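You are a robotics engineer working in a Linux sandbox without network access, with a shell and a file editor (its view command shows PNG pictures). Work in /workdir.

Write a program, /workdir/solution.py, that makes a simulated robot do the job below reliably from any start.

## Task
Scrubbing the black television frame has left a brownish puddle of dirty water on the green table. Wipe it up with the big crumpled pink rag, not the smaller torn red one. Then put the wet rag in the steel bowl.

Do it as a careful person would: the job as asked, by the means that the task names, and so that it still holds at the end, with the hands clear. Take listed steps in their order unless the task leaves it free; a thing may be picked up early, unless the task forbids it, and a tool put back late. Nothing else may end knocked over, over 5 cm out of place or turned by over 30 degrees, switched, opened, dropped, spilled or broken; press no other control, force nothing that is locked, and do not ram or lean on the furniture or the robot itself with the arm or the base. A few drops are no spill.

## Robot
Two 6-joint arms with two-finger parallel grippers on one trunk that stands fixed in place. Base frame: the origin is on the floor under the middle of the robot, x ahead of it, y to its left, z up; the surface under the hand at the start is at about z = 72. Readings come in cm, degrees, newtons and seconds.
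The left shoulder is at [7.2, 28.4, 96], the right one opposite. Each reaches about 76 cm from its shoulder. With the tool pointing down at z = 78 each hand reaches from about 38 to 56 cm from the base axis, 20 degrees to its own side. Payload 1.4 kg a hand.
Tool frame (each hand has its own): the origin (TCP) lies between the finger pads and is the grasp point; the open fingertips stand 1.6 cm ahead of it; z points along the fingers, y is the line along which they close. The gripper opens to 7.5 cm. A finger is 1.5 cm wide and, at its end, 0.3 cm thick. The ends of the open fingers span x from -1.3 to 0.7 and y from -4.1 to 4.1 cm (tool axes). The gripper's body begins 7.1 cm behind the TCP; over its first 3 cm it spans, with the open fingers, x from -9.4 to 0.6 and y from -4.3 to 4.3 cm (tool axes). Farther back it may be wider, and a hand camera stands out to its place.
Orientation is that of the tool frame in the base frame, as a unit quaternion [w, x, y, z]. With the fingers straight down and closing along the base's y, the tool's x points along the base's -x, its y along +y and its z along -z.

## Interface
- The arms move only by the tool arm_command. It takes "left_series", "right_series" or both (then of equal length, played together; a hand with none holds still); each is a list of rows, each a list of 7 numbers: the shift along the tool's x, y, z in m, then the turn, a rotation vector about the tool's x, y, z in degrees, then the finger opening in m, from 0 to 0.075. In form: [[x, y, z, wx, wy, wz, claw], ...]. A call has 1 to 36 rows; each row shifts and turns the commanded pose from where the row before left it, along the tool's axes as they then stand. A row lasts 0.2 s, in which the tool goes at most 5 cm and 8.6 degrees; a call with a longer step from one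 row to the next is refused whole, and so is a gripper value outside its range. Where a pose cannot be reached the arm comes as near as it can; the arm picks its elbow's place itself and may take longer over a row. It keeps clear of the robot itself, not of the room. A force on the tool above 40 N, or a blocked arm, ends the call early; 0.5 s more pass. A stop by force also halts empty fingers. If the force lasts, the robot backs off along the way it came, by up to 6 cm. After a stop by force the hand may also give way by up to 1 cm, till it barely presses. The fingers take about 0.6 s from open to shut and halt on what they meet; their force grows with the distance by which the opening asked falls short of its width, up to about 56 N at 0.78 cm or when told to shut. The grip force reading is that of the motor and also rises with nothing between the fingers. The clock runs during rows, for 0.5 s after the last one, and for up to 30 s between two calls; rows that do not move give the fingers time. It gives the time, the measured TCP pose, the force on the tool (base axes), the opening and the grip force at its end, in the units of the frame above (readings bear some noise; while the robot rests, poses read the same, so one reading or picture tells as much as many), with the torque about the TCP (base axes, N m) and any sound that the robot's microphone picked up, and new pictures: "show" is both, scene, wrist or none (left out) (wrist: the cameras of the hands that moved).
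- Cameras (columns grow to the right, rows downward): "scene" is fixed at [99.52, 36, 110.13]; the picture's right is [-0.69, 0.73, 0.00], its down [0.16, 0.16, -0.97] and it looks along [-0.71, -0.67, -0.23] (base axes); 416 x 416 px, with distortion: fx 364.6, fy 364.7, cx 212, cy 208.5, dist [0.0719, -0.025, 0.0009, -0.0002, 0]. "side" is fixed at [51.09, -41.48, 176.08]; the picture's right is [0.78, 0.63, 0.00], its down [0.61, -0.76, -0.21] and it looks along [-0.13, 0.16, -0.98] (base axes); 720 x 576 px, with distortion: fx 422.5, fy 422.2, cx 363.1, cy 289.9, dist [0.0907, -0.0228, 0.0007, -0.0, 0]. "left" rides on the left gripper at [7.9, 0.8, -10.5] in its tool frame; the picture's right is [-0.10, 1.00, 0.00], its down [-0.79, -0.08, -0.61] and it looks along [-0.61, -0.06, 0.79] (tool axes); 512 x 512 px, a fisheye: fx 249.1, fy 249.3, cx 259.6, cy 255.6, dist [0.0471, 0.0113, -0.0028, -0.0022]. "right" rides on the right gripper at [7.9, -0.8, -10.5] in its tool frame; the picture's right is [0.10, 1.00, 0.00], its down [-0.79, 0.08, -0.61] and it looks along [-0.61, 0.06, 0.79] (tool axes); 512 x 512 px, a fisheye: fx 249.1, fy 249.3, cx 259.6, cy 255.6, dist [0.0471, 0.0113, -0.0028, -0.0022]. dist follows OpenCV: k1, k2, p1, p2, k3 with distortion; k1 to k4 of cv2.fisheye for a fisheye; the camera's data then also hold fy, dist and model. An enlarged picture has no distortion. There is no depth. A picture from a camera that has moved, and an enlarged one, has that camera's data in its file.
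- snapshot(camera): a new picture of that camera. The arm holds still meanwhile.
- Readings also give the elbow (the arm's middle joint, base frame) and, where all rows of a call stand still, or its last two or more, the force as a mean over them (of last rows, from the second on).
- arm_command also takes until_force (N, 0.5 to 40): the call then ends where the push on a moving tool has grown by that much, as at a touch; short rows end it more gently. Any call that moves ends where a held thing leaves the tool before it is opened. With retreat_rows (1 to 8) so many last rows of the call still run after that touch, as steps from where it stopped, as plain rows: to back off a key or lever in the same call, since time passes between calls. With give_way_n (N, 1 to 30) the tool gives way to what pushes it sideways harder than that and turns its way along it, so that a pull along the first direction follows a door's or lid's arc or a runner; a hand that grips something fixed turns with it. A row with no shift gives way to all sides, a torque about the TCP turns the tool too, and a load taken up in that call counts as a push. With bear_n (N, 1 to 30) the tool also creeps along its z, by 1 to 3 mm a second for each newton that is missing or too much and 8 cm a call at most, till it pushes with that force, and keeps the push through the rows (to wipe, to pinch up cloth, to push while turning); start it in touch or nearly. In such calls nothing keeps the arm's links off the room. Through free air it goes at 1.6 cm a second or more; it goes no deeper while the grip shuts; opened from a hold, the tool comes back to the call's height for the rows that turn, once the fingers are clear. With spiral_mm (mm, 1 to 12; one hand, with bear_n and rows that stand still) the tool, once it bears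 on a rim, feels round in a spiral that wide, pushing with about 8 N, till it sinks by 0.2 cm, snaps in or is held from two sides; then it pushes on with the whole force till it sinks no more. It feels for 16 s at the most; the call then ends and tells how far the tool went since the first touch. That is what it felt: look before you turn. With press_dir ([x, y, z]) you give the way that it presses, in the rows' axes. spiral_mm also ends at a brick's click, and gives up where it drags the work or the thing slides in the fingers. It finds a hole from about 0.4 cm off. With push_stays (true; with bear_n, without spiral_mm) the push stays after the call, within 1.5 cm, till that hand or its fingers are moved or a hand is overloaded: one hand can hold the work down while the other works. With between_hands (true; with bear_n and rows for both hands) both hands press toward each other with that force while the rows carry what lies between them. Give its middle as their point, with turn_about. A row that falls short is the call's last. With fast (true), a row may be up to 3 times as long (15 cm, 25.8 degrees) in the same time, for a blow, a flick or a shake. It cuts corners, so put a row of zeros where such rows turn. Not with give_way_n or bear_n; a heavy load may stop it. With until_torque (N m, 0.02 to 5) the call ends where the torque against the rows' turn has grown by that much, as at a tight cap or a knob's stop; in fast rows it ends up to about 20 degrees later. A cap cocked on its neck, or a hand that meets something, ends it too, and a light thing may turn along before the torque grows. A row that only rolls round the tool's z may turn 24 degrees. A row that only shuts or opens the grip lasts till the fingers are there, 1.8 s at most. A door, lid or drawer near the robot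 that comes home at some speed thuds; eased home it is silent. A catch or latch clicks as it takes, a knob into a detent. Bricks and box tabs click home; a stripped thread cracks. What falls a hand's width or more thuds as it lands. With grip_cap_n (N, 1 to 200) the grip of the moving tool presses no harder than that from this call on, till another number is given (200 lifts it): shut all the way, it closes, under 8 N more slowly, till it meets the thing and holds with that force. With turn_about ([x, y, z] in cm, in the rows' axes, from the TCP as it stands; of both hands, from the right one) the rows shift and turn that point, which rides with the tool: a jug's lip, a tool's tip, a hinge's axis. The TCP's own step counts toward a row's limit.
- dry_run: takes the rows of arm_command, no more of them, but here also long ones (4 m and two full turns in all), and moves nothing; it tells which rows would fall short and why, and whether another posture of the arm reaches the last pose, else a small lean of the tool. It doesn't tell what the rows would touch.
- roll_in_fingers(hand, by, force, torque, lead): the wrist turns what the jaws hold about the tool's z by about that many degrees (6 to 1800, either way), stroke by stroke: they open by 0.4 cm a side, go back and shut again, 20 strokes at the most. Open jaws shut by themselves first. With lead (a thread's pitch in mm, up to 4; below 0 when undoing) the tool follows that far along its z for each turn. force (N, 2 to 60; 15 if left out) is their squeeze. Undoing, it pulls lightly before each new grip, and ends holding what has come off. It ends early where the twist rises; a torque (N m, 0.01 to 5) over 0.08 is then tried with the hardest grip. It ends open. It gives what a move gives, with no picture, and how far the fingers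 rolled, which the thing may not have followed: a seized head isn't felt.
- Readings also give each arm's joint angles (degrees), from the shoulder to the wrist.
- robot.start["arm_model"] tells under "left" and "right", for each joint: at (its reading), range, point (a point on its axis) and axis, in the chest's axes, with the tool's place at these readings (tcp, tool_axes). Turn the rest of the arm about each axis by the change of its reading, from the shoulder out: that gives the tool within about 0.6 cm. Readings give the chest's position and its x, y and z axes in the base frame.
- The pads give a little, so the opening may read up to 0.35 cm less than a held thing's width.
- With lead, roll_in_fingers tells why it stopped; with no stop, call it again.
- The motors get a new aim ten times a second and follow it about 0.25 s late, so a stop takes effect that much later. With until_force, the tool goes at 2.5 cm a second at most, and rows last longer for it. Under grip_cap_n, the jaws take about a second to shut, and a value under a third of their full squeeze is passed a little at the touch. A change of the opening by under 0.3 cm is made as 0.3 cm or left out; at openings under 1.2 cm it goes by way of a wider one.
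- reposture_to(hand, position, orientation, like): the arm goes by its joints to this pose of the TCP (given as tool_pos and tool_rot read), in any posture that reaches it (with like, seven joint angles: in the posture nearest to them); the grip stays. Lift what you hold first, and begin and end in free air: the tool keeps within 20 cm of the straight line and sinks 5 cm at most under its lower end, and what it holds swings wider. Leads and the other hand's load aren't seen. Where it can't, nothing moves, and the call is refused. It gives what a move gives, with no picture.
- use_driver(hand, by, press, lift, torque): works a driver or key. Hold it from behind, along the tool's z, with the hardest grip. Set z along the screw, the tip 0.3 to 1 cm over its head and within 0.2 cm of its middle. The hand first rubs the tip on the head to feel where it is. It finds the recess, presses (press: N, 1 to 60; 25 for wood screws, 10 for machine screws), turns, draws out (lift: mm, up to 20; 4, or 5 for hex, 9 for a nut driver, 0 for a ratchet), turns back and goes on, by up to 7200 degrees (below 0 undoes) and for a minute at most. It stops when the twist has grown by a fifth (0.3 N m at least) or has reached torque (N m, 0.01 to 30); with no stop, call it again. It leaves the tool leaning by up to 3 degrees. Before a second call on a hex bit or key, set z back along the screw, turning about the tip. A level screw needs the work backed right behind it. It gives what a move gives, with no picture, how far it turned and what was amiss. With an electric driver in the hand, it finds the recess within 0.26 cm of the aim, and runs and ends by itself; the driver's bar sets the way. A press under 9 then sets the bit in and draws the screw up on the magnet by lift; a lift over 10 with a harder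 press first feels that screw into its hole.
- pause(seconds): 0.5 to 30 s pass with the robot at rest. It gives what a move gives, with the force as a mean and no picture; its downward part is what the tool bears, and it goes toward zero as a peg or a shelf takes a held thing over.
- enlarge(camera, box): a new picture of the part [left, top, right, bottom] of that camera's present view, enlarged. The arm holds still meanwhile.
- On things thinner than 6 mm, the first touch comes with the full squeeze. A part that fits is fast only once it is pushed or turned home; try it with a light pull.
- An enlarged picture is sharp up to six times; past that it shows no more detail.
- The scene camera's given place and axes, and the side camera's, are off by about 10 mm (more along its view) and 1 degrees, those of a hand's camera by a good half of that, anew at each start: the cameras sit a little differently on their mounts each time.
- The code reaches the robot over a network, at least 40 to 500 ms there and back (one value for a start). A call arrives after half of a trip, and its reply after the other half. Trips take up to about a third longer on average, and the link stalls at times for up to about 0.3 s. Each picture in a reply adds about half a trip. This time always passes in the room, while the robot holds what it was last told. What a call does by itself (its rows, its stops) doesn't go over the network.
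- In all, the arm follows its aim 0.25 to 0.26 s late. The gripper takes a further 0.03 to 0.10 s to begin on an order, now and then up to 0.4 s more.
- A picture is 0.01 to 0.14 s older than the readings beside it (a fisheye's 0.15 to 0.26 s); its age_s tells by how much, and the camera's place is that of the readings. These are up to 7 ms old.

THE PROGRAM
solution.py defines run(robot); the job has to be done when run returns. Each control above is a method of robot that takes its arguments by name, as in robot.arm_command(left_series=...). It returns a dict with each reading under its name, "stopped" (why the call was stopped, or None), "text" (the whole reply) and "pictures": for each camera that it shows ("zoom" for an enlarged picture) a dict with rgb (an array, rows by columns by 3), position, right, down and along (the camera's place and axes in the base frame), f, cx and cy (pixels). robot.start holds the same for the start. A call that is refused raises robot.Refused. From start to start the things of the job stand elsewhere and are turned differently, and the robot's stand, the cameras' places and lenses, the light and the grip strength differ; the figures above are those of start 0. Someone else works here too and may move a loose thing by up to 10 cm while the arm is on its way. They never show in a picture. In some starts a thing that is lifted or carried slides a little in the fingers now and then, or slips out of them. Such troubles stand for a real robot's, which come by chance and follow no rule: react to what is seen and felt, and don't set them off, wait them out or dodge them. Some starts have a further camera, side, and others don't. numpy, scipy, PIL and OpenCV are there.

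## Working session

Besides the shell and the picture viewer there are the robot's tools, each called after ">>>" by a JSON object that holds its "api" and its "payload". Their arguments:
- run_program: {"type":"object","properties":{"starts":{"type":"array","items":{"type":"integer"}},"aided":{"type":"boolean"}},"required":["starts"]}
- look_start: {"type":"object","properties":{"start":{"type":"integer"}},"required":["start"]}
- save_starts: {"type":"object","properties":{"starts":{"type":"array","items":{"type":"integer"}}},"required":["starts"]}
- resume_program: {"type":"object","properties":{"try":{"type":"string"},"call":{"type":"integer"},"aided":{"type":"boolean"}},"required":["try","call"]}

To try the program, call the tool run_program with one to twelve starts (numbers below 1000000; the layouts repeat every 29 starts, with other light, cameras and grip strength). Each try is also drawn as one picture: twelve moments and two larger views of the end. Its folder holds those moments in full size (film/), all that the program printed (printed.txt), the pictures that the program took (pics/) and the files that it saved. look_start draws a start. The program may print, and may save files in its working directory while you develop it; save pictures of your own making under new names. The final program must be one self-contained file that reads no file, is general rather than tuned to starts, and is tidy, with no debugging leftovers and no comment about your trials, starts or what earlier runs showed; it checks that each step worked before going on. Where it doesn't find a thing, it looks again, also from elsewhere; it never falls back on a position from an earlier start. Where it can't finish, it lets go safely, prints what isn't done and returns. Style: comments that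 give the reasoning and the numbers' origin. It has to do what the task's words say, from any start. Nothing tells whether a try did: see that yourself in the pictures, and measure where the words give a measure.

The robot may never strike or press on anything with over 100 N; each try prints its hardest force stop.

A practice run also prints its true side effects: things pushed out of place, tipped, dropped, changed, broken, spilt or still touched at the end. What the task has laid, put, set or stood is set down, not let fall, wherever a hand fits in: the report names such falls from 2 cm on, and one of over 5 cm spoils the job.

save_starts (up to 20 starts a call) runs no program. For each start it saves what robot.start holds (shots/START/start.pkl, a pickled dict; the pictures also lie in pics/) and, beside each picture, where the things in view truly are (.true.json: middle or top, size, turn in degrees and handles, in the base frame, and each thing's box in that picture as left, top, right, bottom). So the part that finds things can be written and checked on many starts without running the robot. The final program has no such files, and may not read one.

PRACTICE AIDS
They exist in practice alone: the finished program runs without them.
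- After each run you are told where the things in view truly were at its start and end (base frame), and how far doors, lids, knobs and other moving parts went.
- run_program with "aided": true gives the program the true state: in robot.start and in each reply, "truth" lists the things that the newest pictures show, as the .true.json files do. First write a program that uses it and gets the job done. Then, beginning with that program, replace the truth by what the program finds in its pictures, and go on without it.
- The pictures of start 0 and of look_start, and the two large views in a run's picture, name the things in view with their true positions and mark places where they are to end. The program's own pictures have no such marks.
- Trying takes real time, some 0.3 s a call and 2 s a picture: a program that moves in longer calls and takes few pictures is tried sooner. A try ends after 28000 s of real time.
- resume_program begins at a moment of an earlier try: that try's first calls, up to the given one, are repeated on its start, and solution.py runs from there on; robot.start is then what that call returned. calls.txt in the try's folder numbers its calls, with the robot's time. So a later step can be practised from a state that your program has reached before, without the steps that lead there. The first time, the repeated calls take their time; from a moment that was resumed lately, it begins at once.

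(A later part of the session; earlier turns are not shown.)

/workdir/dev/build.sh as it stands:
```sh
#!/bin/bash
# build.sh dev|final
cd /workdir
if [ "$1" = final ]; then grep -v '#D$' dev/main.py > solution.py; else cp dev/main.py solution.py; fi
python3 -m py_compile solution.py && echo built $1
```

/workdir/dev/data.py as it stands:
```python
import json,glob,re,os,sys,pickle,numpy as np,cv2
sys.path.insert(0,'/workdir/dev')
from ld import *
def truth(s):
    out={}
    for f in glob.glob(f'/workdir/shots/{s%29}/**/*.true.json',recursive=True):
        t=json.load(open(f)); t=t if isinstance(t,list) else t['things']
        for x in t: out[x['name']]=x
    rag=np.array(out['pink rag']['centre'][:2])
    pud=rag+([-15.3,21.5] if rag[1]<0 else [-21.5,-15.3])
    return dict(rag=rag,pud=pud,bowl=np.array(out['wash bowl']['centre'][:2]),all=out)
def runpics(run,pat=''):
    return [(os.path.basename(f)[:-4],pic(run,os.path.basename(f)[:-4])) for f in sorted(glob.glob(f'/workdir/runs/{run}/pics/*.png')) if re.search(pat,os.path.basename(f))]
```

```bash
cd /workdir && sed -n 330,760p dev/main.py
```

```text
        cell = np.clip(np.round(xy - self.MIDDLE + self.HALF).astype(int), 0, 2 * self.HALF - 1)
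        return layer[cell[..., 0], cell[..., 1]]

    def room(self, xy):
        """The distance from the nearest dark thing."""
        return self._read(depth_in(~self.dark), xy)

    def inland(self, xy):
        """The distance from the table's edge."""
        return self._read(depth_in(closed(self.bare, 3)), xy)


# ---------------------------------------------------------------- the arm

def turn_between(first, second):
    """The rotation vector, in the first orientation's axes, that leads to the second."""
    return Rotation.from_matrix(first.T @ second).as_rotvec(degrees=True)


def hand_outline(opening):
    """Points on the outside of the fingers, the gripper's body and its camera (tool axes)."""
    points = []
    for side, base_x in itertools.product((-1, 1), (-1, -8)):
        # The fingers are wedges, 3.8 cm thick where they meet the body.
        points += list(np.linspace([0, side * (opening / 2 + 0.3), 1.6],
                                   [base_x, side * (opening / 2 + 3.8), -7.1], 6))
    points += list(at_height([-4.4, 0] + 5 * direction(np.arange(0, 360, 30)), -7.1))
    points += list(itertools.product((6.4, 9.4), (-2.3, 2.3), (-9, -12)))
    points += [(2, 0, -10), (4, 0, -10), (0, 0, 1.6)]  # the camera's bracket, the grip's middle
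    return np.array(points)


def bowl_gap(points, bowl):
    """How near the points come to the bowl when they are lowered straight to their places."""
    out, up = length(points[..., :2] - bowl) - BOWL_R, points[..., 2] - RIM_Z
    slope = np.arctan2(RIM_Z - TABLE_Z, BOWL_R - BOWL_FLOOR_R)  # the wall, taken as a cone
    to_wall = up * np.cos(slope) - out * np.sin(slope)
    return np.where(up > 0, np.hypot(out, up), np.where(out < 0, to_wall, out)).min()


class Arm:
    """One arm. Rows are relative, so this keeps track of the commanded pose."""

    def __init__(self, robot, hand):
        self.robot, self.hand, self.reply = robot, hand, robot.start
        self.pos, self.rot = self.start_pose = self.measured()
        self.opening = OPEN
        self.tint = None  # the table's colour in this hand's camera
        model = robot.start['arm_model'][hand]
        joints = np.array(model['point'])
        turret, shoulder, _, elbow, wrist = (joints[:5] @ np.array(robot.start['chest axes'])
                                             + robot.start['chest position'])
        self.base = turret[:2]
        self.side = np.sign(self.base[1])
        self.shoulder = np.array([length(shoulder[:2] - self.base), shoulder[2]])
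        self.span = length(elbow - shoulder) + length(wrist - elbow)
        self.reach = self.span - 1.15  # the model is good to 0.6 cm; keep twice that in hand
        self.wrist = np.array(model['tool_axes']) @ (joints[4] - model['tcp'])

    def reading(self, name):
        return self.reply[f'{self.hand}_{name}']

    def measured(self):
        w, x, y, z = self.reading('tool_rot')
        return np.array(self.reading('tool_pos')), Rotation.from_quat([x, y, z, w]).as_matrix()

    def pinching(self):
        """Whether anything is between the shut fingers: they read 0, or 0.14 up with cloth."""
        return self.opening == 0 and self.reading('width') > 0.06

    def fingertips(self):
        pos, rot = self.measured()
        return pos + rot @ [0, 0, TOUCH_Z - TABLE_Z]

    def outward(self, xy):
        away = np.asarray(xy)[..., :2] - self.base
        return away / length(away)[..., None]

    def orientation(self, pos, tilt, yaw=0, lean=0):
        """Fingers down, turned left by yaw, pointed left by lean and outward by tilt."""
        angles = [yaw, lean, -tilt]
        turn = (Rotation.from_euler('z', bearing(self.outward(pos)), degrees=True)
                * Rotation.from_euler('zxy', angles, degrees=True))
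        return turn.as_matrix() @ np.diag([-1.0, 1, -1])

    def yaw_to_see(self, pos, target):
        """The yaw that puts a target beside the fingers and the rag in the hand's picture."""
        off = bearing(target - pos[:2]) - bearing(self.outward(pos))
        off = (off + 180) % 360 - 180
        return float(np.clip(off - np.copysign(80, off), -80, 80))

    def shoulder_to_wrist(self, pos, rot):
        """How far outward and upward of the shoulder the wrist lies in a pose."""
        wrist = pos + rot @ self.wrist
        return np.array([length(wrist[:2] - self.base), wrist[2]]) - self.shoulder

    def reaches(self, pos, rot):
        """Whether a pose leaves the elbow bent and the wrist short of its stop."""
        line = self.shoulder_to_wrist(pos, rot)
        if length(line) > self.reach:
            return False
        # The upper arm and the forearm are about equally long.
        forearm = bearing(line) - np.degrees(np.arccos(length(line) / self.span))
        fingers = bearing([rot[:2, 2] @ self.outward(pos + rot @ self.wrist), rot[2, 2]])
        return forearm - fingers < 95  # the wrist bends down by 102 degrees at most

    def within_reach(self, pos, tilt, yaw=0):
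        """The pose at pos, tilted more and then drawn inward as far as the reach demands."""
        pos = np.array(pos, float)
        for _ in range(200):
            rot = self.orientation(pos, tilt, yaw)
            if self.reaches(pos, rot):
                break
            if tilt < MAX_TILT:
                tilt += 1
            else:
                pos[:2] -= 0.5 * self.outward(pos)
        return pos, rot

    def move(self, path, rot=None, step=2.0):
        """Go through one or more points at `step` cm a row, turning on the way to the first."""
        rot = self.rot if rot is None else rot
        poses = [(self.pos, self.rot)]
        for point in np.atleast_2d(path):
            start, axes = poses[-1]
            turn = turn_between(axes, rot)
            # A row may turn by 8.6 degrees.
            n = int(np.ceil(max(length(point - start) / step, length(turn) / 7, 1)))
            for share in np.arange(1, n) / n:
                pos = start + share * (point - start)
                turned = axes @ Rotation.from_rotvec(share * turn, degrees=True).as_matrix()
                # The wrist lies off the tool's axis, so a roll can swing it out of reach.
                beyond = length(self.shoulder_to_wrist(pos, turned)) - self.reach
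                pos[:2] -= np.clip(beyond, 0, 1.8) * self.outward(pos)
                poses.append((pos, turned))
            poses.append((np.array(point, float), rot))
        rows = [[*(end - start) @ axes / 100, *turn_between(axes, turned)]
                for (start, axes), (end, turned) in zip(poses, poses[1:])]
        self.pos, self.rot = poses[-1]
        for first in range(0, len(rows), 36):  # a call takes 36 rows
            self._send(rows[first:first + 36])

    def grip(self, opening):
        self.opening = opening
        self._send([[0] * 6] * (1 if opening else 2))  # shutting on cloth is slow

    def _send(self, rows):
        series = [[*map(float, row), self.opening / 100] for row in rows]
        self.reply = self.robot.arm_command(**{f'{self.hand}_series': series})
        note(' ', self.hand[0], 't', float(self.reply['time_s']), 'cmd', self.pos, 'tilt', float(np.degrees(np.arccos(-.99999 * self.rot[2, 2]))), 'off', self.measured()[0] - self.pos, 'F', self.reading('force'), 'w', self.reading('width'), self.reading('gripper_force'), *[x for x in self.reply['text'].split('\n') if not x.startswith(('left_', 'right_', 'time_s', 'chest', 'right joints', 'left joints', 'stops so far'))])  #D
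        # A row that falls short ends its call as well, but is only named in the text.
        short = 'out of reach' in self.reply['text']
        if short:
            self.reach -= 0.4  # plan with more margin from now on
        if short or self.reply['stopped']:
            self.pos, self.rot = self.measured()
            raise Stopped(self.reply['stopped'] or 'out of reach')

    def rise(self, z):
        """Go up to z, tilting or drawing inward only as late as the reach demands it."""
        straight = self.reaches(at_height(self.pos, z), self.rot)
        for height in [z] if straight else [min(z, RIM_Z + 3), z]:
            pos = at_height(self.pos, height)
            if height < self.pos[2] + 0.5:
                continue
            if self.reaches(pos, self.rot):
                self.move(pos)
            else:
                turn = Rotation.from_matrix(self.orientation(pos, 0).T @ self.rot)
                roll, _, tilt = turn.as_euler('zxy', degrees=True)
                self.move(*self.within_reach(pos, -tilt, -roll))

    def press_down(self, depth):
        """From free air, lower the hand until its command lies `depth` under what it touches.

        The force readings drown in friction, but the soft joints give about 2.5 N for each
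        cm that the hand is held back, so that distance serves as the measure.
        """
        sag = np.clip(self.measured()[0][2] - self.pos[2], -0.5, 1.0)
        z = TOUCH_Z - depth
        for _ in range(4):
            self.move(at_height(self.pos, z), step=1.4)
            height = self.measured()[0][2]
            if height > TOUCH_Z + 4.5:  # the readings' error and the cloth make up 3 cm at most
                break
            held = height - z - sag
            if abs(held - depth) < 0.5:
                return
            z += held - depth - (0.5 if held < 0.4 else 0)
        raise Stopped('the hand does not meet the table where it should')

    def look(self):
        cam = self.robot.snapshot(camera=self.hand)['pictures'][self.hand]
        return Picture(cam, self.fingertips(), self.tint)

    def would_see(self, points, pos, rot):
        """Which points the hand's camera would have in view, were the hand in that pose."""
        cam = self.robot.start['pictures'][self.hand]
        start_pos, start_rot = self.start_pose
        u, v = project(cam, start_pos + (points - pos) @ rot @ start_rot.T)
        rows, cols = np.shape(cam['rgb'])[:2]
        return (u > 0) & (u < cols) & (v > 0) & (v < 0.6 * rows)  # the gripper fills the rest

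    def to_post(self, heading=0, z=CARRY_Z + 2, tilt=28):
        """Go to a high, drawn-in pose that overlooks the table along a heading."""
        pos = at_height(self.base + 27 * direction(heading), z)
        self.move(*self.within_reach(pos, tilt), step=3)


# ---------------------------------------------------------------- the job

class Job:
    def __init__(self, robot):
        self.robot = robot
        self.arms = [Arm(robot, 'left'), Arm(robot, 'right')]
        self.arm = None
        self.map = TableMap()
        self.rag = self.puddle = self.bowl = None  # where each was last seen
        self.water = None       # points of the table that are still wet
        self.water_area = np.inf
        self.clutter = None     # points of the things that lie near the puddle
        self.holding = False
        self.misses = 0         # pinches that caught nothing
        self.lean = 0           # sideways correction that levels the fingertips
        self.missed_at = None   # the rag's middle before the last miss
        self.wipes = 0
        self.view_error = None  # (lookout, how far it misplaces the untouched puddle)
        self.inspected = True   # whether the table has been looked at since the last wipe
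        self.descents = 0       # how often the hand has set out to go down into the bowl
        self.in_bowl = False

    def wiping_due(self):
        # Aim for a spotless table, but rub on next to the brush only for more than drops.
        limit = np.interp(self.wipes, (2, 6), (DROPS_AREA / 4, DROPS_AREA))
        return self.water_area > limit and self.wipes < MAX_WIPES

    def next_step(self):
        """Whichever step is due, so that a slip or a stop anywhere is made up for."""
        if self.arm is None:
            return self.get_bearings
        if self.water is None:
            return self.study_puddle
        if not self.holding:
            return self.fetch_rag
        if self.view_error is None:
            return self.try_lookout
        if not self.inspected:
            return self.inspect
        return self.wipe if self.wiping_due() else self.put_in_bowl

    def work(self):
        stops = 0
        for _ in range(60):
            step = self.next_step()
            try:
                step()
            except Stopped as stop:
                note('STOP', stop)  #D
                stops += 1
                if stops > 15:
                    raise Unfinished(f'the arm keeps being stopped ({stop})')
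                self.recover()
            except Unfinished as trouble:
                if step != self.wipe:
                    raise
                print(f'No more wiping: {trouble}.')
                self.wipes = MAX_WIPES  # the bowl is still the best place for the rag
            if self.in_bowl:
                return
        raise Unfinished('the steps keep failing')

    def recover(self):
        """After a stop, rise clear of everything and see whether the rag is still held."""
        if self.arm is None:
            return
        for _ in range(3):
            try:
                self.arm.rise(CARRY_Z)
                break
            except Stopped:
                continue
        self.arm.pos, self.arm.rot = self.arm.measured()
        if self.arm.opening == 0:
            self.look_holding()

    # ------------------------------------------------------------ looking

    def look(self):
        """A picture from the empty hand; it also goes into the map."""
        picture = self.arm.look()
        self.track_bowl(picture)
        self.map.add(picture, self.bowl)
        return picture

    def look_holding(self):
        """A picture from the raised hand, which also tells whether the rag hangs from it."""
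        arm = self.arm
        picture = arm.look()
        below = np.array([[arm.fingertips() + y * arm.rot[:, 1] - [0, 0, z]
                           for y in np.linspace(-2.5, 2.5, 11)] for z in np.linspace(1, 6, 9)])
        pink = Samples(picture, below).pink().mean()
        # The hanging rag fills at least 0.3 of this window, and lying on the table less than
        # that. With something felt between the fingers, a little pink is proof enough.
        self.holding = pink > (0.08 if arm.pinching() else 0.3)
        note('holding', float(pink), arm.pinching())  #D
        if not self.holding:
            self.rag = arm.pos[:2].copy()  # if it slipped out, it lies about here
        return picture

    def track_bowl(self, picture):
        """Someone may shift the bowl at any time. Gives the shift, or None if it is not seen."""
        place = find_bowl(picture, self.bowl)
        if place is None:
            return None
        shift, self.bowl = length(place - self.bowl), place
        note('bowl', place, 'shift', shift)  #D
        return shift

    def search(self, find, name, arms=None):
        """Look for a thing from several high places, and last with the fixed cameras."""
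        note('SEARCH', name)  #D
        for arm in arms or [self.arm]:
            z = OVER_RIM_Z if self.holding else CARRY_Z + 2
            arm.rise(z)
            for heading in (0, -30, -60, 30):  # negative: toward the other arm
                arm.to_post(heading * arm.side, z)
                place = find(arm.look())
                if place is not None:
                    return place
            arm.to_post(0, z)
        fixed = [camera for camera in self.robot.start['pictures']
                 if camera not in ('left', 'right')]
        place = agreed_place(find, [Picture(self.robot.snapshot(camera=camera)['pictures'][camera])
                                    for camera in fixed])
        if place is None:
            raise Unfinished(f'the {name} is nowhere to be seen')
        return place

    def get_bearings(self):
        """Place the things roughly, choose the arm nearer to the rag and park the other."""
        pictures = [Picture(cam) for cam in self.robot.start['pictures'].values()]
        self.rag, self.puddle, self.bowl = (agreed_place(find, pictures)
                                            for find in (find_rag, find_puddle, find_bowl))
        note('bearings', self.rag, self.puddle, self.bowl)  #D
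        if self.rag is None:
            for arm in self.arms:
                arm.to_post()
            self.rag = self.search(find_rag, 'pink rag', self.arms)
        working, idle = sorted(self.arms, key=lambda arm: length(self.rag - arm.base))
        idle.to_post()
        self.arm = working

    def study_puddle(self):
        """Map the surroundings, then measure the puddle from close above."""
        arm = self.arm
        if self.bowl is None:
            self.bowl = self.search(find_bowl, 'steel bowl')
        if self.puddle is None:
            self.puddle = self.search(find_puddle, 'puddle')
        arm.opening = NARROW
        arm.to_post(bearing((self.puddle + self.rag) / 2 - arm.base), tilt=MAX_TILT)
        picture = self.look()
        seen = find_rag(picture)
        self.rag = self.rag if seen is None else seen
        for _ in range(3):
            pos = at_height(self.puddle, LOOK_Z)
            arm.move(*arm.within_reach(pos, 10, arm.yaw_to_see(pos, self.bowl)), step=3)
            picture = self.look()
            self.puddle = find_puddle(picture, pos[:2], 15)
            note('puddle', self.puddle)  #D
            if self.puddle is None:
                self.puddle = self.search(find_puddle, 'puddle')
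            elif length(self.puddle - pos[:2]) < 4:
                break
        else:
            raise Unfinished('the puddle cannot be made out from close by')
        arm.tint = picture.tint  # here the table fills the view; over the bowl it may not
        plan = Plan(picture, self.puddle, 14, TABLE_Z, 4)
        water = opened(plan.brown(), 1) & (length(plan.xy - self.puddle) < 9)
        other = plan.off_fingers & ~plan.table() & ~grown(water, 2) & ~plan.behind_bowl(self.bowl)
        shift = self.puddle_shift()
        self.puddle = self.puddle + shift
        self.clutter = plan.xy[opened(other, 2)][::4] + shift  # opening removes the table's seam
        self.water, self.water_area = plan.xy[water] + shift, plan.area(water)
        note('water', self.water_area, 'clutter', len(self.clutter), length(self.clutter - self.puddle).min(initial=99))  #D

    def puddle_shift(self):
        """The correction from a look at half the height, which halves the readings' error."""
        arm = self.arm
        pos = at_height(self.puddle, TABLE_Z + 8)
        rot = self.posture(pos, 10, NARROW, arm.yaw_to_see(pos, self.bowl), play=3)
        if rot is None:
            return 0
        arm.move(pos, rot)
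        seen = find_puddle(arm.look(), self.puddle, 12)
        arm.rise(LOOK_Z)
        note('puddle low', seen)  #D
        return 0 if seen is None or length(seen - self.puddle) > 3 else seen - self.puddle

    # ------------------------------------------------------------ postures

    def posture(self, pos, tilt, opening, yaw=0, lean=0, play=0, top=None):
        """The orientation nearest to the given one that reaches pos and clears the bowl.

        The hand may also go `play` cm to any side and up to the height `top` in it.
        None if there is no such one.
        """
        around = at_height(play * direction(np.arange(0, 360, 45)), 0)[:, None]
        extremes = (pos, pos + at_height(play * self.arm.outward(pos), 0),
                    at_height(pos, top or pos[2]))
        outline = hand_outline(opening)
        changes = itertools.product(range(-40, 41, 2), (0, -30, 30, -60, 60), (0, -10, 10, -20, 20))
        for d_tilt, d_yaw, d_lean in sorted(changes, key=lambda c: np.abs(c) @ [1, 0.4, 1.5]):
            if -6 <= tilt + d_tilt <= MAX_TILT + 1 and abs(yaw + d_yaw) <= 90:
                rot = self.arm.orientation(pos, tilt + d_tilt, yaw + d_yaw, lean + d_lean)
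                if (all(self.arm.reaches(extreme, rot) for extreme in extremes)
                        and bowl_gap(pos + outline @ rot.T + around, self.bowl) >= BOWL_MARGIN):
                    note('posture', tilt + d_tilt, yaw + d_yaw, lean + d_lean)  #D
                    return rot
        return None

    # ------------------------------------------------------------ taking the rag

    def spare_room(self, places, opening):
        """How far the slanted hand stays from dark things when it reaches out to places."""
        # It is lower than the TV frame up to 22 cm behind the fingertips. There the wrist
        # is 10 cm wide; the fingers' bases make it wider at the front.
        behind = np.arange(-4, 23, 2)
        half_width = np.where(behind < 6, max(5, opening / 2 + 3.8), 5)
        line = places - behind[:, None, None] * self.arm.outward(places)
        return (self.map.room(line) - half_width[:, None]).min(0)
```

```bash
cd /workdir && sed -n 760,1160p dev/main.py
```

```text
        return (self.map.room(line) - half_width[:, None]).min(0)

    def choose_pinch(self, plan, mask):
        """(place, orientation, opening) for a pinch as near to the rag's middle as can be.

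        In the middle the cloth is crumpled, so it folds easily between the fingers, and
        held there it hangs shortest and spreads evenly for wiping.
        """
        arm = self.arm
        seen, inset = plan.xy[::2, ::2][mask[::2, ::2]], depth_in(mask)[::2, ::2][mask[::2, ::2]]
        outward = arm.outward(seen)
        far = arm.within_reach(at_height(arm.base + 80 * outward[0], TOUCH_Z + 3), MAX_TILT)[0]
        beyond = np.maximum(0, length(seen - arm.base) - length(far[:2] - arm.base))
        points = seen - beyond[:, None] * outward
        spare = self.spare_room(points, OPEN)
        # After two misses, try another fold.
        aside = (0, 0, 2.5, -2.5)[self.misses % 4] * outward[0] @ [[0, 1], [-1, 0]]
        cost = (length(points - plan.xy[mask].mean(0) - aside) + 3 * np.maximum(0, 4 - spare)
                + np.maximum(0, 5 - inset / plan.scale) + 3 * beyond)
        cost[(beyond > 8) | (spare < 1.5)] = np.inf
        tried = []
        for i in np.argsort(cost):
            if np.isinf(cost[i]) or len(tried) > 12:
                break
            if any(length(points[i] - place) < 2 for place in tried):
                continue
            tried.append(points[i])
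            in_bowl = length(points[i] - self.bowl) < BOWL_R
            opening = 4.0 if in_bowl else OPEN
            # 32 degrees of tilt keep the whole rag in view and reach across the table.
            rot = self.posture(at_height(points[i], TOUCH_Z), 8 if in_bowl else 32, opening,
                               lean=self.lean)
            if rot is not None:
                note('pinch at', points[i], 'middle', plan.xy[mask].mean(0), 'area', plan.area(mask), 'spare', spare[i], 'inset', inset[i] / plan.scale)  #D
                return points[i], rot, opening
        return None

    def hover_over_rag(self):
        """Close in on the rag look by look. Gives the pinch chosen from right above it."""
        arm = self.arm
        hovering = self.missed_at is not None
        if not hovering:
            # Stand 13 cm back, so that all of the rag shows and its rough place does no
            # harm, and swing aside as far as it takes to pass the TV frame.
            arm.rise(LOOK_Z)
            away = self.rag - arm.base
            swings = np.arange(-12, 13)
            ways = direction(bearing(away) + swings)
            spare = self.spare_room(arm.base + length(away) * ways, NARROW)
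            way = ways[(np.minimum(spare, 6) - abs(swings) / 4).argmax()]
            place = arm.base + np.clip(length(away) - 13, 25, 50) * way
            arm.opening = NARROW
            arm.move(*arm.within_reach(at_height(place, LOOK_Z), MAX_TILT - 2), step=3)
        for _ in range(5):
            patch = rag_patch(self.look(), self.rag, 28)
            if patch is None:
                return None
            self.rag = patch[0].xy[patch[1]].mean(0)
            if self.missed_at is not None:
                # If only one finger bore on the cloth, it has dragged the rag toward the
                # other one instead of folding it: lower that other finger.
                drag = (self.rag - self.missed_at) @ arm.rot[:2, 1]
                self.lean = np.clip(self.lean - 4 * np.sign(drag) * (abs(drag) > 1), -8, 8)
                note('drag', drag, 'lean', self.lean)  #D
                self.missed_at = None
            pinch = self.choose_pinch(*patch)
            if pinch is None or (hovering and length(pinch[0] - arm.pos[:2]) < 4):
                return pinch
            place, rot, _ = pinch
            # 5 cm over the folds, or over the rim where any part of the hand could meet it.
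            near_bowl = length(place - self.bowl) < BOWL_R + 18
            pos = at_height(place, LOOK_Z if near_bowl else TABLE_Z + 9)
            while not arm.reaches(pos, rot) and length(pos[:2] - place) < 10:
                pos[:2] -= 0.5 * arm.outward(pos)
            arm.move(pos, rot)
            hovering = True
        return None

    def fetch_rag(self):
        """Pinch a fold of the rag, lift it and see that it hangs from the fingers."""
        arm = self.arm
        if arm.pinching():  # what does not look like the rag must not be let fall either
            self.set_down()
        if self.misses >= 8:
            raise Unfinished('the fingers get no hold on the rag')
        pinch = self.hover_over_rag()
        if pinch is None:
            self.misses, self.missed_at = self.misses + 1, None
            self.rag = self.search(find_rag, 'pink rag')
            return
        place, rot, opening = pinch
        hover = arm.pos, arm.rot
        above = at_height(place, arm.pos[2] - 2)
        arm.move(above, rot, step=1.5)
        arm.opening = opening  # the fingers take 0.6 s to open, the way down is longer
        arm.press_down(2.0 if self.misses == 0 else 3.0)
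        arm.grip(0)
        # A fold of the rag reads 0.15 to 0.7 cm. Much more means that a tool is caught in it.
        if arm.pinching() and arm.reading('width') < 1.3:
            arm.rise(CARRY_Z)
            self.look_holding()
            self.misses += not self.holding
        else:
            self.misses += 1
            arm.move(at_height(place, TOUCH_Z + 1.5))  # unload first, so as not to drag it
            arm.grip(opening)
            arm.move(above)
            arm.move(*hover)
            self.missed_at = self.rag

    def set_down(self):
        """Lay what the fingers hold on free table, and let go."""
        arm = self.arm
        arm.rise(CARRY_Z)
        for pos, rot in self.lookouts():
            if pos[2] < OVER_RIM_Z:  # the higher ones lie over the bowl
                self.carry(pos, rot)
                break
        arm.move(at_height(arm.pos, TOUCH_Z + 2))
        arm.grip(5)
        self.holding, self.rag = False, arm.pos[:2].copy()

    # ------------------------------------------------------------ wiping

    def lookouts(self):
        """Up to three poses that show the puddle's place beside the hanging rag, best first."""
        arm, ranked = self.arm, []
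        usual = arm.pos if self.view_error is None else self.view_error[0]
        patch = at_height(self.puddle + 9 * direction(np.arange(0, 360, 15)), TABLE_Z)
        # 20 cm aside, the rag hides little or nothing of the wiped patch.
        for place in self.puddle + 20 * direction(np.arange(0, 360, 15)):
            to_bowl = length(place - self.bowl)
            wanted = at_height(place, CARRY_Z if to_bowl > BOWL_R + 6 else OVER_RIM_Z)
            yaw = arm.yaw_to_see(wanted, self.puddle)
            pos, rot = arm.within_reach(wanted, 6, yaw)
            room = self.map.room(pos[:2])
            # The camera stands out 12 cm from the fingers, level with the TV frame's top.
            hand_room = self.map.room((pos + hand_outline(0) @ rot.T)[:, :2]).min()
            if room > 12 and hand_room > 7 and length(pos - wanted) < 3:
                # Best is a pose that shows the whole patch, is upright and handy, and lies
                # over free table, from which a rag that slips out can be picked up again.
                cost = (40 * (1 - arm.would_see(patch, pos, rot).mean())
                        + np.degrees(np.arccos(-rot[2, 2])) / 2 + abs(yaw) / 10
                        + length(pos - usual) / 5 + max(0, 16 - room)
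                        + 3 * max(0, 8 - self.map.inland(pos[:2]))
                        + 2 * np.clip(21 - to_bowl, 0, 8))
                ranked.append((cost, pos, rot))
        chosen = []
        for _, pos, rot in sorted(ranked, key=lambda entry: entry[0]):
            if all(length((pos - other)[:2]) > 12 for other, _ in chosen):
                chosen.append((pos, rot))
        note('lookouts', len(ranked), len(chosen))  #D
        return chosen[:3]

    def carry(self, pos, rot):
        """Carry the rag to a pose, keeping away from the TV frame and over the bowl's rim."""
        arm = self.arm
        stages = [(pos, rot)]
        room = self.map.room(np.linspace(arm.pos, pos, 20)[:, :2])
        if room.min() < min(14, room[0] - 1.5, room[-1] - 1.5):
            stages.insert(0, arm.within_reach(at_height(self.puddle, pos[2]), 10))
        for pos, rot in stages:
            way = np.linspace(arm.pos, pos, 20)[:, :2]
            if length(way - self.bowl).min() < BOWL_R + 4:
                arm.rise(OVER_RIM_Z)
                if pos[2] < OVER_RIM_Z:
                    arm.move(*arm.within_reach(at_height(pos, OVER_RIM_Z), 20))
            arm.move(pos, rot)

    def try_lookout(self):
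        """The untouched puddle shows how far the lookout's slanting view misplaces things."""
        seen = None
        for pos, rot in self.lookouts()[:1]:
            self.carry(pos, rot)
            picture = self.look_holding()
            if not self.holding:
                return
            self.track_bowl(picture)
            seen = find_puddle(picture, self.puddle, 14)
        self.view_error = self.arm.pos, np.zeros(2) if seen is None else seen - self.puddle
        note('view shift', *self.view_error)  #D

    def inspect(self):
        """See what is still wet, from further lookouts while part of the patch is hidden."""
        water, judged, unjudged = False, False, True
        for pos, rot in self.lookouts():
            self.carry(pos, rot)
            picture = self.look_holding()
            if not self.holding:
                return
            self.track_bowl(picture)
            tried, error = self.view_error
            middle = self.puddle + error * (length(pos - tried) < 6)
            plan = Plan(picture, middle, 15, TABLE_Z, 8)
            offsets = plan.xy - middle
            spots = plan.smears() & ~plan.behind_bowl(self.bowl) & (length(offsets) < 14)
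            water = water | (spots & unjudged)
            judged = judged | closed(plan.table() | spots, 4)
            # The views differ by about 1 cm, so a later one would count a speck twice.
            unjudged = depth_in(judged) < plan.scale
            # Smears reach up to 10 cm from the middle; the brush covers 3 % of that.
            share = judged[length(offsets) < 10].mean()
            note('inspect', pos, 'area', plan.area(water), 'judged', share)  #D
            plainly_wet = plan.area(water) > DROPS_AREA
            if share > 0.7 or plainly_wet:
                self.water, self.water_area = self.puddle + offsets[water], plan.area(water)
            if share > 0.94 or plainly_wet:
                break
        self.inspected = True

    def clutter_room(self, places):
        return length(places[..., None, :2] - self.clutter).min(-1, initial=np.inf)

    def wipe_centre(self):
        """The place to rub about: on the most water, and off the things nearby."""
        steps = np.arange(-11, 11.1, 0.5)
        places = self.puddle + np.array(list(itertools.product(steps, steps)))
        water = self.water[::1 + len(self.water) // 300]
        # The pressed rag soaks well within 4 cm of the fingers, and thinly beyond.
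        cover = np.exp(-(length(places[:, None] - water) / 6)**2).mean(1)
        # 6.5 cm off, only loose cloth brushes a thing. Go nearer only if more than drops stay.
        keep_off = 6.5 - min(self.wipes, 3) * (self.water_area > DROPS_AREA)
        score = cover * np.clip(1 + (self.clutter_room(places) - keep_off) / 3, 0, 1)
        score[length(places - self.bowl) < BOWL_R + 4] = -1  # the hand has no room there
        return places[score.argmax()]

    def wiping_pose(self, centre):
        """(centre, orientation), moved off the bowl if that stands too near."""
        yaw = self.arm.yaw_to_see(centre, self.bowl)
        for extra in range(9):
            place = centre + extra * direction(bearing(centre - self.bowl))
            rot = self.posture(at_height(place, TOUCH_Z), 10, 0, yaw, play=2.5, top=RIM_Z + 5)
            if rot is not None and (extra == 0 or self.clutter_room(place) > 2):
                note('wipe at', place, 'extra', extra)  #D
                return place, rot
        raise Unfinished('the bowl leaves no room to wipe')

    def rubbing_path(self):
        """From the pressed hand, a spiral out and another between its turns back in.

        Crumpled cloth touches the table only here and there, so each lap takes a new track.
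        The two spirals turn opposite ways, so as not to work a nearby thing off to one side.
        """
        arm = self.arm
        angles = np.arange(0, 541, 20) * (-1)**(self.wipes + 1)
        spiral = at_height(np.linspace(1.5, WIPE_R, len(angles))[:, None] * direction(angles), 0)
        outline = hand_outline(0) @ arm.rot.T + [0, 0, TOUCH_Z - arm.pos[2]]
        keep_off = min(4.5, self.clutter_room(arm.pos) - 2)

        def free(point):
            return (arm.reaches(point, arm.rot) and self.clutter_room(point) > keep_off
                    and bowl_gap(point + outline, self.bowl) > BOWL_MARGIN)

        # Where something is in the way, the track is drawn in toward the centre.
        shares = np.linspace(1, 0, 11)[:, None]
        return [next(filter(free, arm.pos + shares * offset), arm.pos)
                for offset in (*spiral, *-spiral[::-1])]

    def landing_place(self, centre, rot):
        """Where the rag's lower end is to touch down: up to 5 cm farther from everything.

        The hand goes on to the centre as it sinks, so that the loose cloth trails behind
        the fingers and is not shoved against the things beside the puddle.
        """
        offsets = np.array([[0, 0], *np.concatenate(
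            [r * direction(np.arange(0, 360, 15)) for r in (2.5, 5)])])
        places = at_height(centre + offsets, RIM_Z + 5)
        # The heap spreads 6 cm and is dragged 5 cm; the bowl overhangs its foot.
        room = np.minimum(self.clutter_room(places), length(places[:, :2] - self.bowl) - 6)
        score = np.minimum(room, 12) - 0.2 * length(offsets)
        reachable = [self.arm.reaches(place, rot) for place in places]
        return places[np.where(reachable, score, -np.inf).argmax()]

    def wipe(self):
        """Lay the rag on the water, rub it about under a light push, and lift it again."""
        arm = self.arm
        wanted = self.wipe_centre()
        landing = self.landing_place(*self.wiping_pose(wanted))
        self.carry(*arm.within_reach(at_height(landing, CARRY_Z), 10,
                                     arm.yaw_to_see(wanted, self.bowl)))
        self.track_bowl(self.look_holding())
        if not self.holding:
            return
        # Just over the rim's height, a bowl that stands near is measured best.
        for _ in range(4):
            centre, rot = self.wiping_pose(wanted)
            arm.move(self.landing_place(centre, rot), rot)
            if (self.track_bowl(arm.look()) or 0) < 2:
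                break
        note('landing', arm.pos)  #D
        centre, rot = self.wiping_pose(wanted)
        arm.move(at_height(centre, TOUCH_Z + 3.5), rot, step=1.5)
        arm.press_down(1.2)  # about 3 N
        path = self.rubbing_path()
        self.wipes, self.inspected = self.wipes + 1, False
        arm.move(path, step=1.4)
        arm.rise(CARRY_Z)

    # ------------------------------------------------------------ putting the rag away

    def centre_over_bowl(self):
        """Carry the rag over the rim until the hand stands over the bowl's middle."""
        arm = self.arm
        searched = False
        for _ in range(6):
            self.carry(*arm.within_reach(at_height(self.bowl, OVER_RIM_Z), 18))
            picture = self.look_holding()
            shift = self.track_bowl(picture)
            # From this height the rag can hide most of the rim. Then a look from the side
            # has to do; the rim shows again as the hand comes down.
            if not self.holding or (searched if shift is None else shift < 3):
                return
            if shift is None:
                self.bowl, searched = self.search(find_bowl, 'steel bowl'), True
        raise Unfinished('the bowl does not stay in one place')

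    def release_pose(self):
        """The lowest pose in the bowl that keeps the hand and its camera off the rim.

        5 cm over the bowl's floor the bunched rag rests on it, so nothing is let fall.
        """
        for z in np.arange(TABLE_Z + 5, RIM_Z + 1):
            for short in (0, 1.5, 3):
                pos = at_height(self.bowl - short * self.arm.outward(self.bowl), z)
                rot = self.posture(pos, 8, 5)
                if rot is not None:
                    return pos, rot
        raise Unfinished('the bowl is out of reach')

    def put_in_bowl(self):
        """Lower the rag into the bowl in stages, let go, and check that all of it is in."""
        arm = self.arm
        self.centre_over_bowl()
        if not self.holding:
            return
        # Measured on the way down, a bowl at rest seems to shift by up to 1.5 cm, and from
        # inside it by 2.5. A true shift shows only once, so each new descent allows for more.
        self.descents += 1
        tolerance = min(1.5 + self.descents, 4.5)
        for z in (RIM_Z + 11, RIM_Z + 3):
            pos, rot = self.release_pose()
            arm.move(*arm.within_reach(at_height(pos, z), 8), step=2)
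            shift = self.track_bowl(arm.look())
            if shift is None or shift > tolerance:  # it has been moved: start from above
                return
        arm.move(*self.release_pose(), step=1.5)
        if (self.track_bowl(arm.look()) or 0) > tolerance + 1:
            return
        arm.grip(5)
        self.holding = False
        arm.rise(CARRY_Z)
        self.in_bowl = self.rag_lies_in_bowl()

    def rag_lies_in_bowl(self):
        """Whether the rim encloses all of the rag, as seen from above the bowl."""
        arm = self.arm
        for _ in range(3):
            picture = arm.look()
            shift = self.track_bowl(picture)
            if shift is None:
                self.bowl = self.search(find_bowl, 'steel bowl')
            elif length(self.bowl - arm.pos[:2]) < 6:
                break
            arm.move(*arm.within_reach(at_height(self.bowl, CARRY_Z), 10))
        plan = Plan(picture, self.bowl, 22, RIM_Z, 2)
        pink = opened(plan.pink(), 1)
        outside = length(plan.xy - self.bowl) > BOWL_R + 0.5
        self.rag = self.bowl
        note('in bowl', plan.area(pink & ~outside), 'outside', plan.area(pink & outside))  #D
        return plan.area(pink & ~outside) > 8 and plan.area(pink & outside) < 2

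    def finish(self):
        """Set down whatever is still held, and draw the hand back."""
        if self.arm is None:
            return
        if self.holding or self.arm.pinching():
            self.set_down()
        self.arm.rise(CARRY_Z)
        self.arm.to_post()


def run(robot):
    job = Job(robot)
    try:
        job.work()
    except (Unfinished, robot.Refused) as trouble:
        print(f'Giving up: {trouble}.')
    try:
        job.finish()
    except (Stopped, robot.Refused) as trouble:
        print(f'The hand could not be drawn back: {trouble}')
    if job.water_area > DROPS_AREA:
        print('Not done: the puddle is not wiped up.')
    if not job.in_bowl:
        print('Not done: the rag is not in the bowl.')
    print('wipes', job.wipes, 'left', job.water_area, 'misses', job.misses, 't', job.arm.reply['time_s'])  #D
```

```bash
cd /workdir && cp dev/main.py dev/main_v5.py && dev/build.sh dev && python3 dev/mock.py 14 3,slip=20 2>&1 | tail -20; awk 'length>100 && !/#D$/' dev/main.py | head
```

```text
built dev
14 {} wet 0.0 off 0.4 z77 tv 4.0 (array([16., 12., 81.]), 55, 17) gap 2.8  calls 32 pics 16 t 83 []  w 1 
3 {'slip': 20} wet 0.2 off 1.0 z77 tv 7.5  gap 2.0  calls 53 pics 26 t 155 []  w 3 
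```

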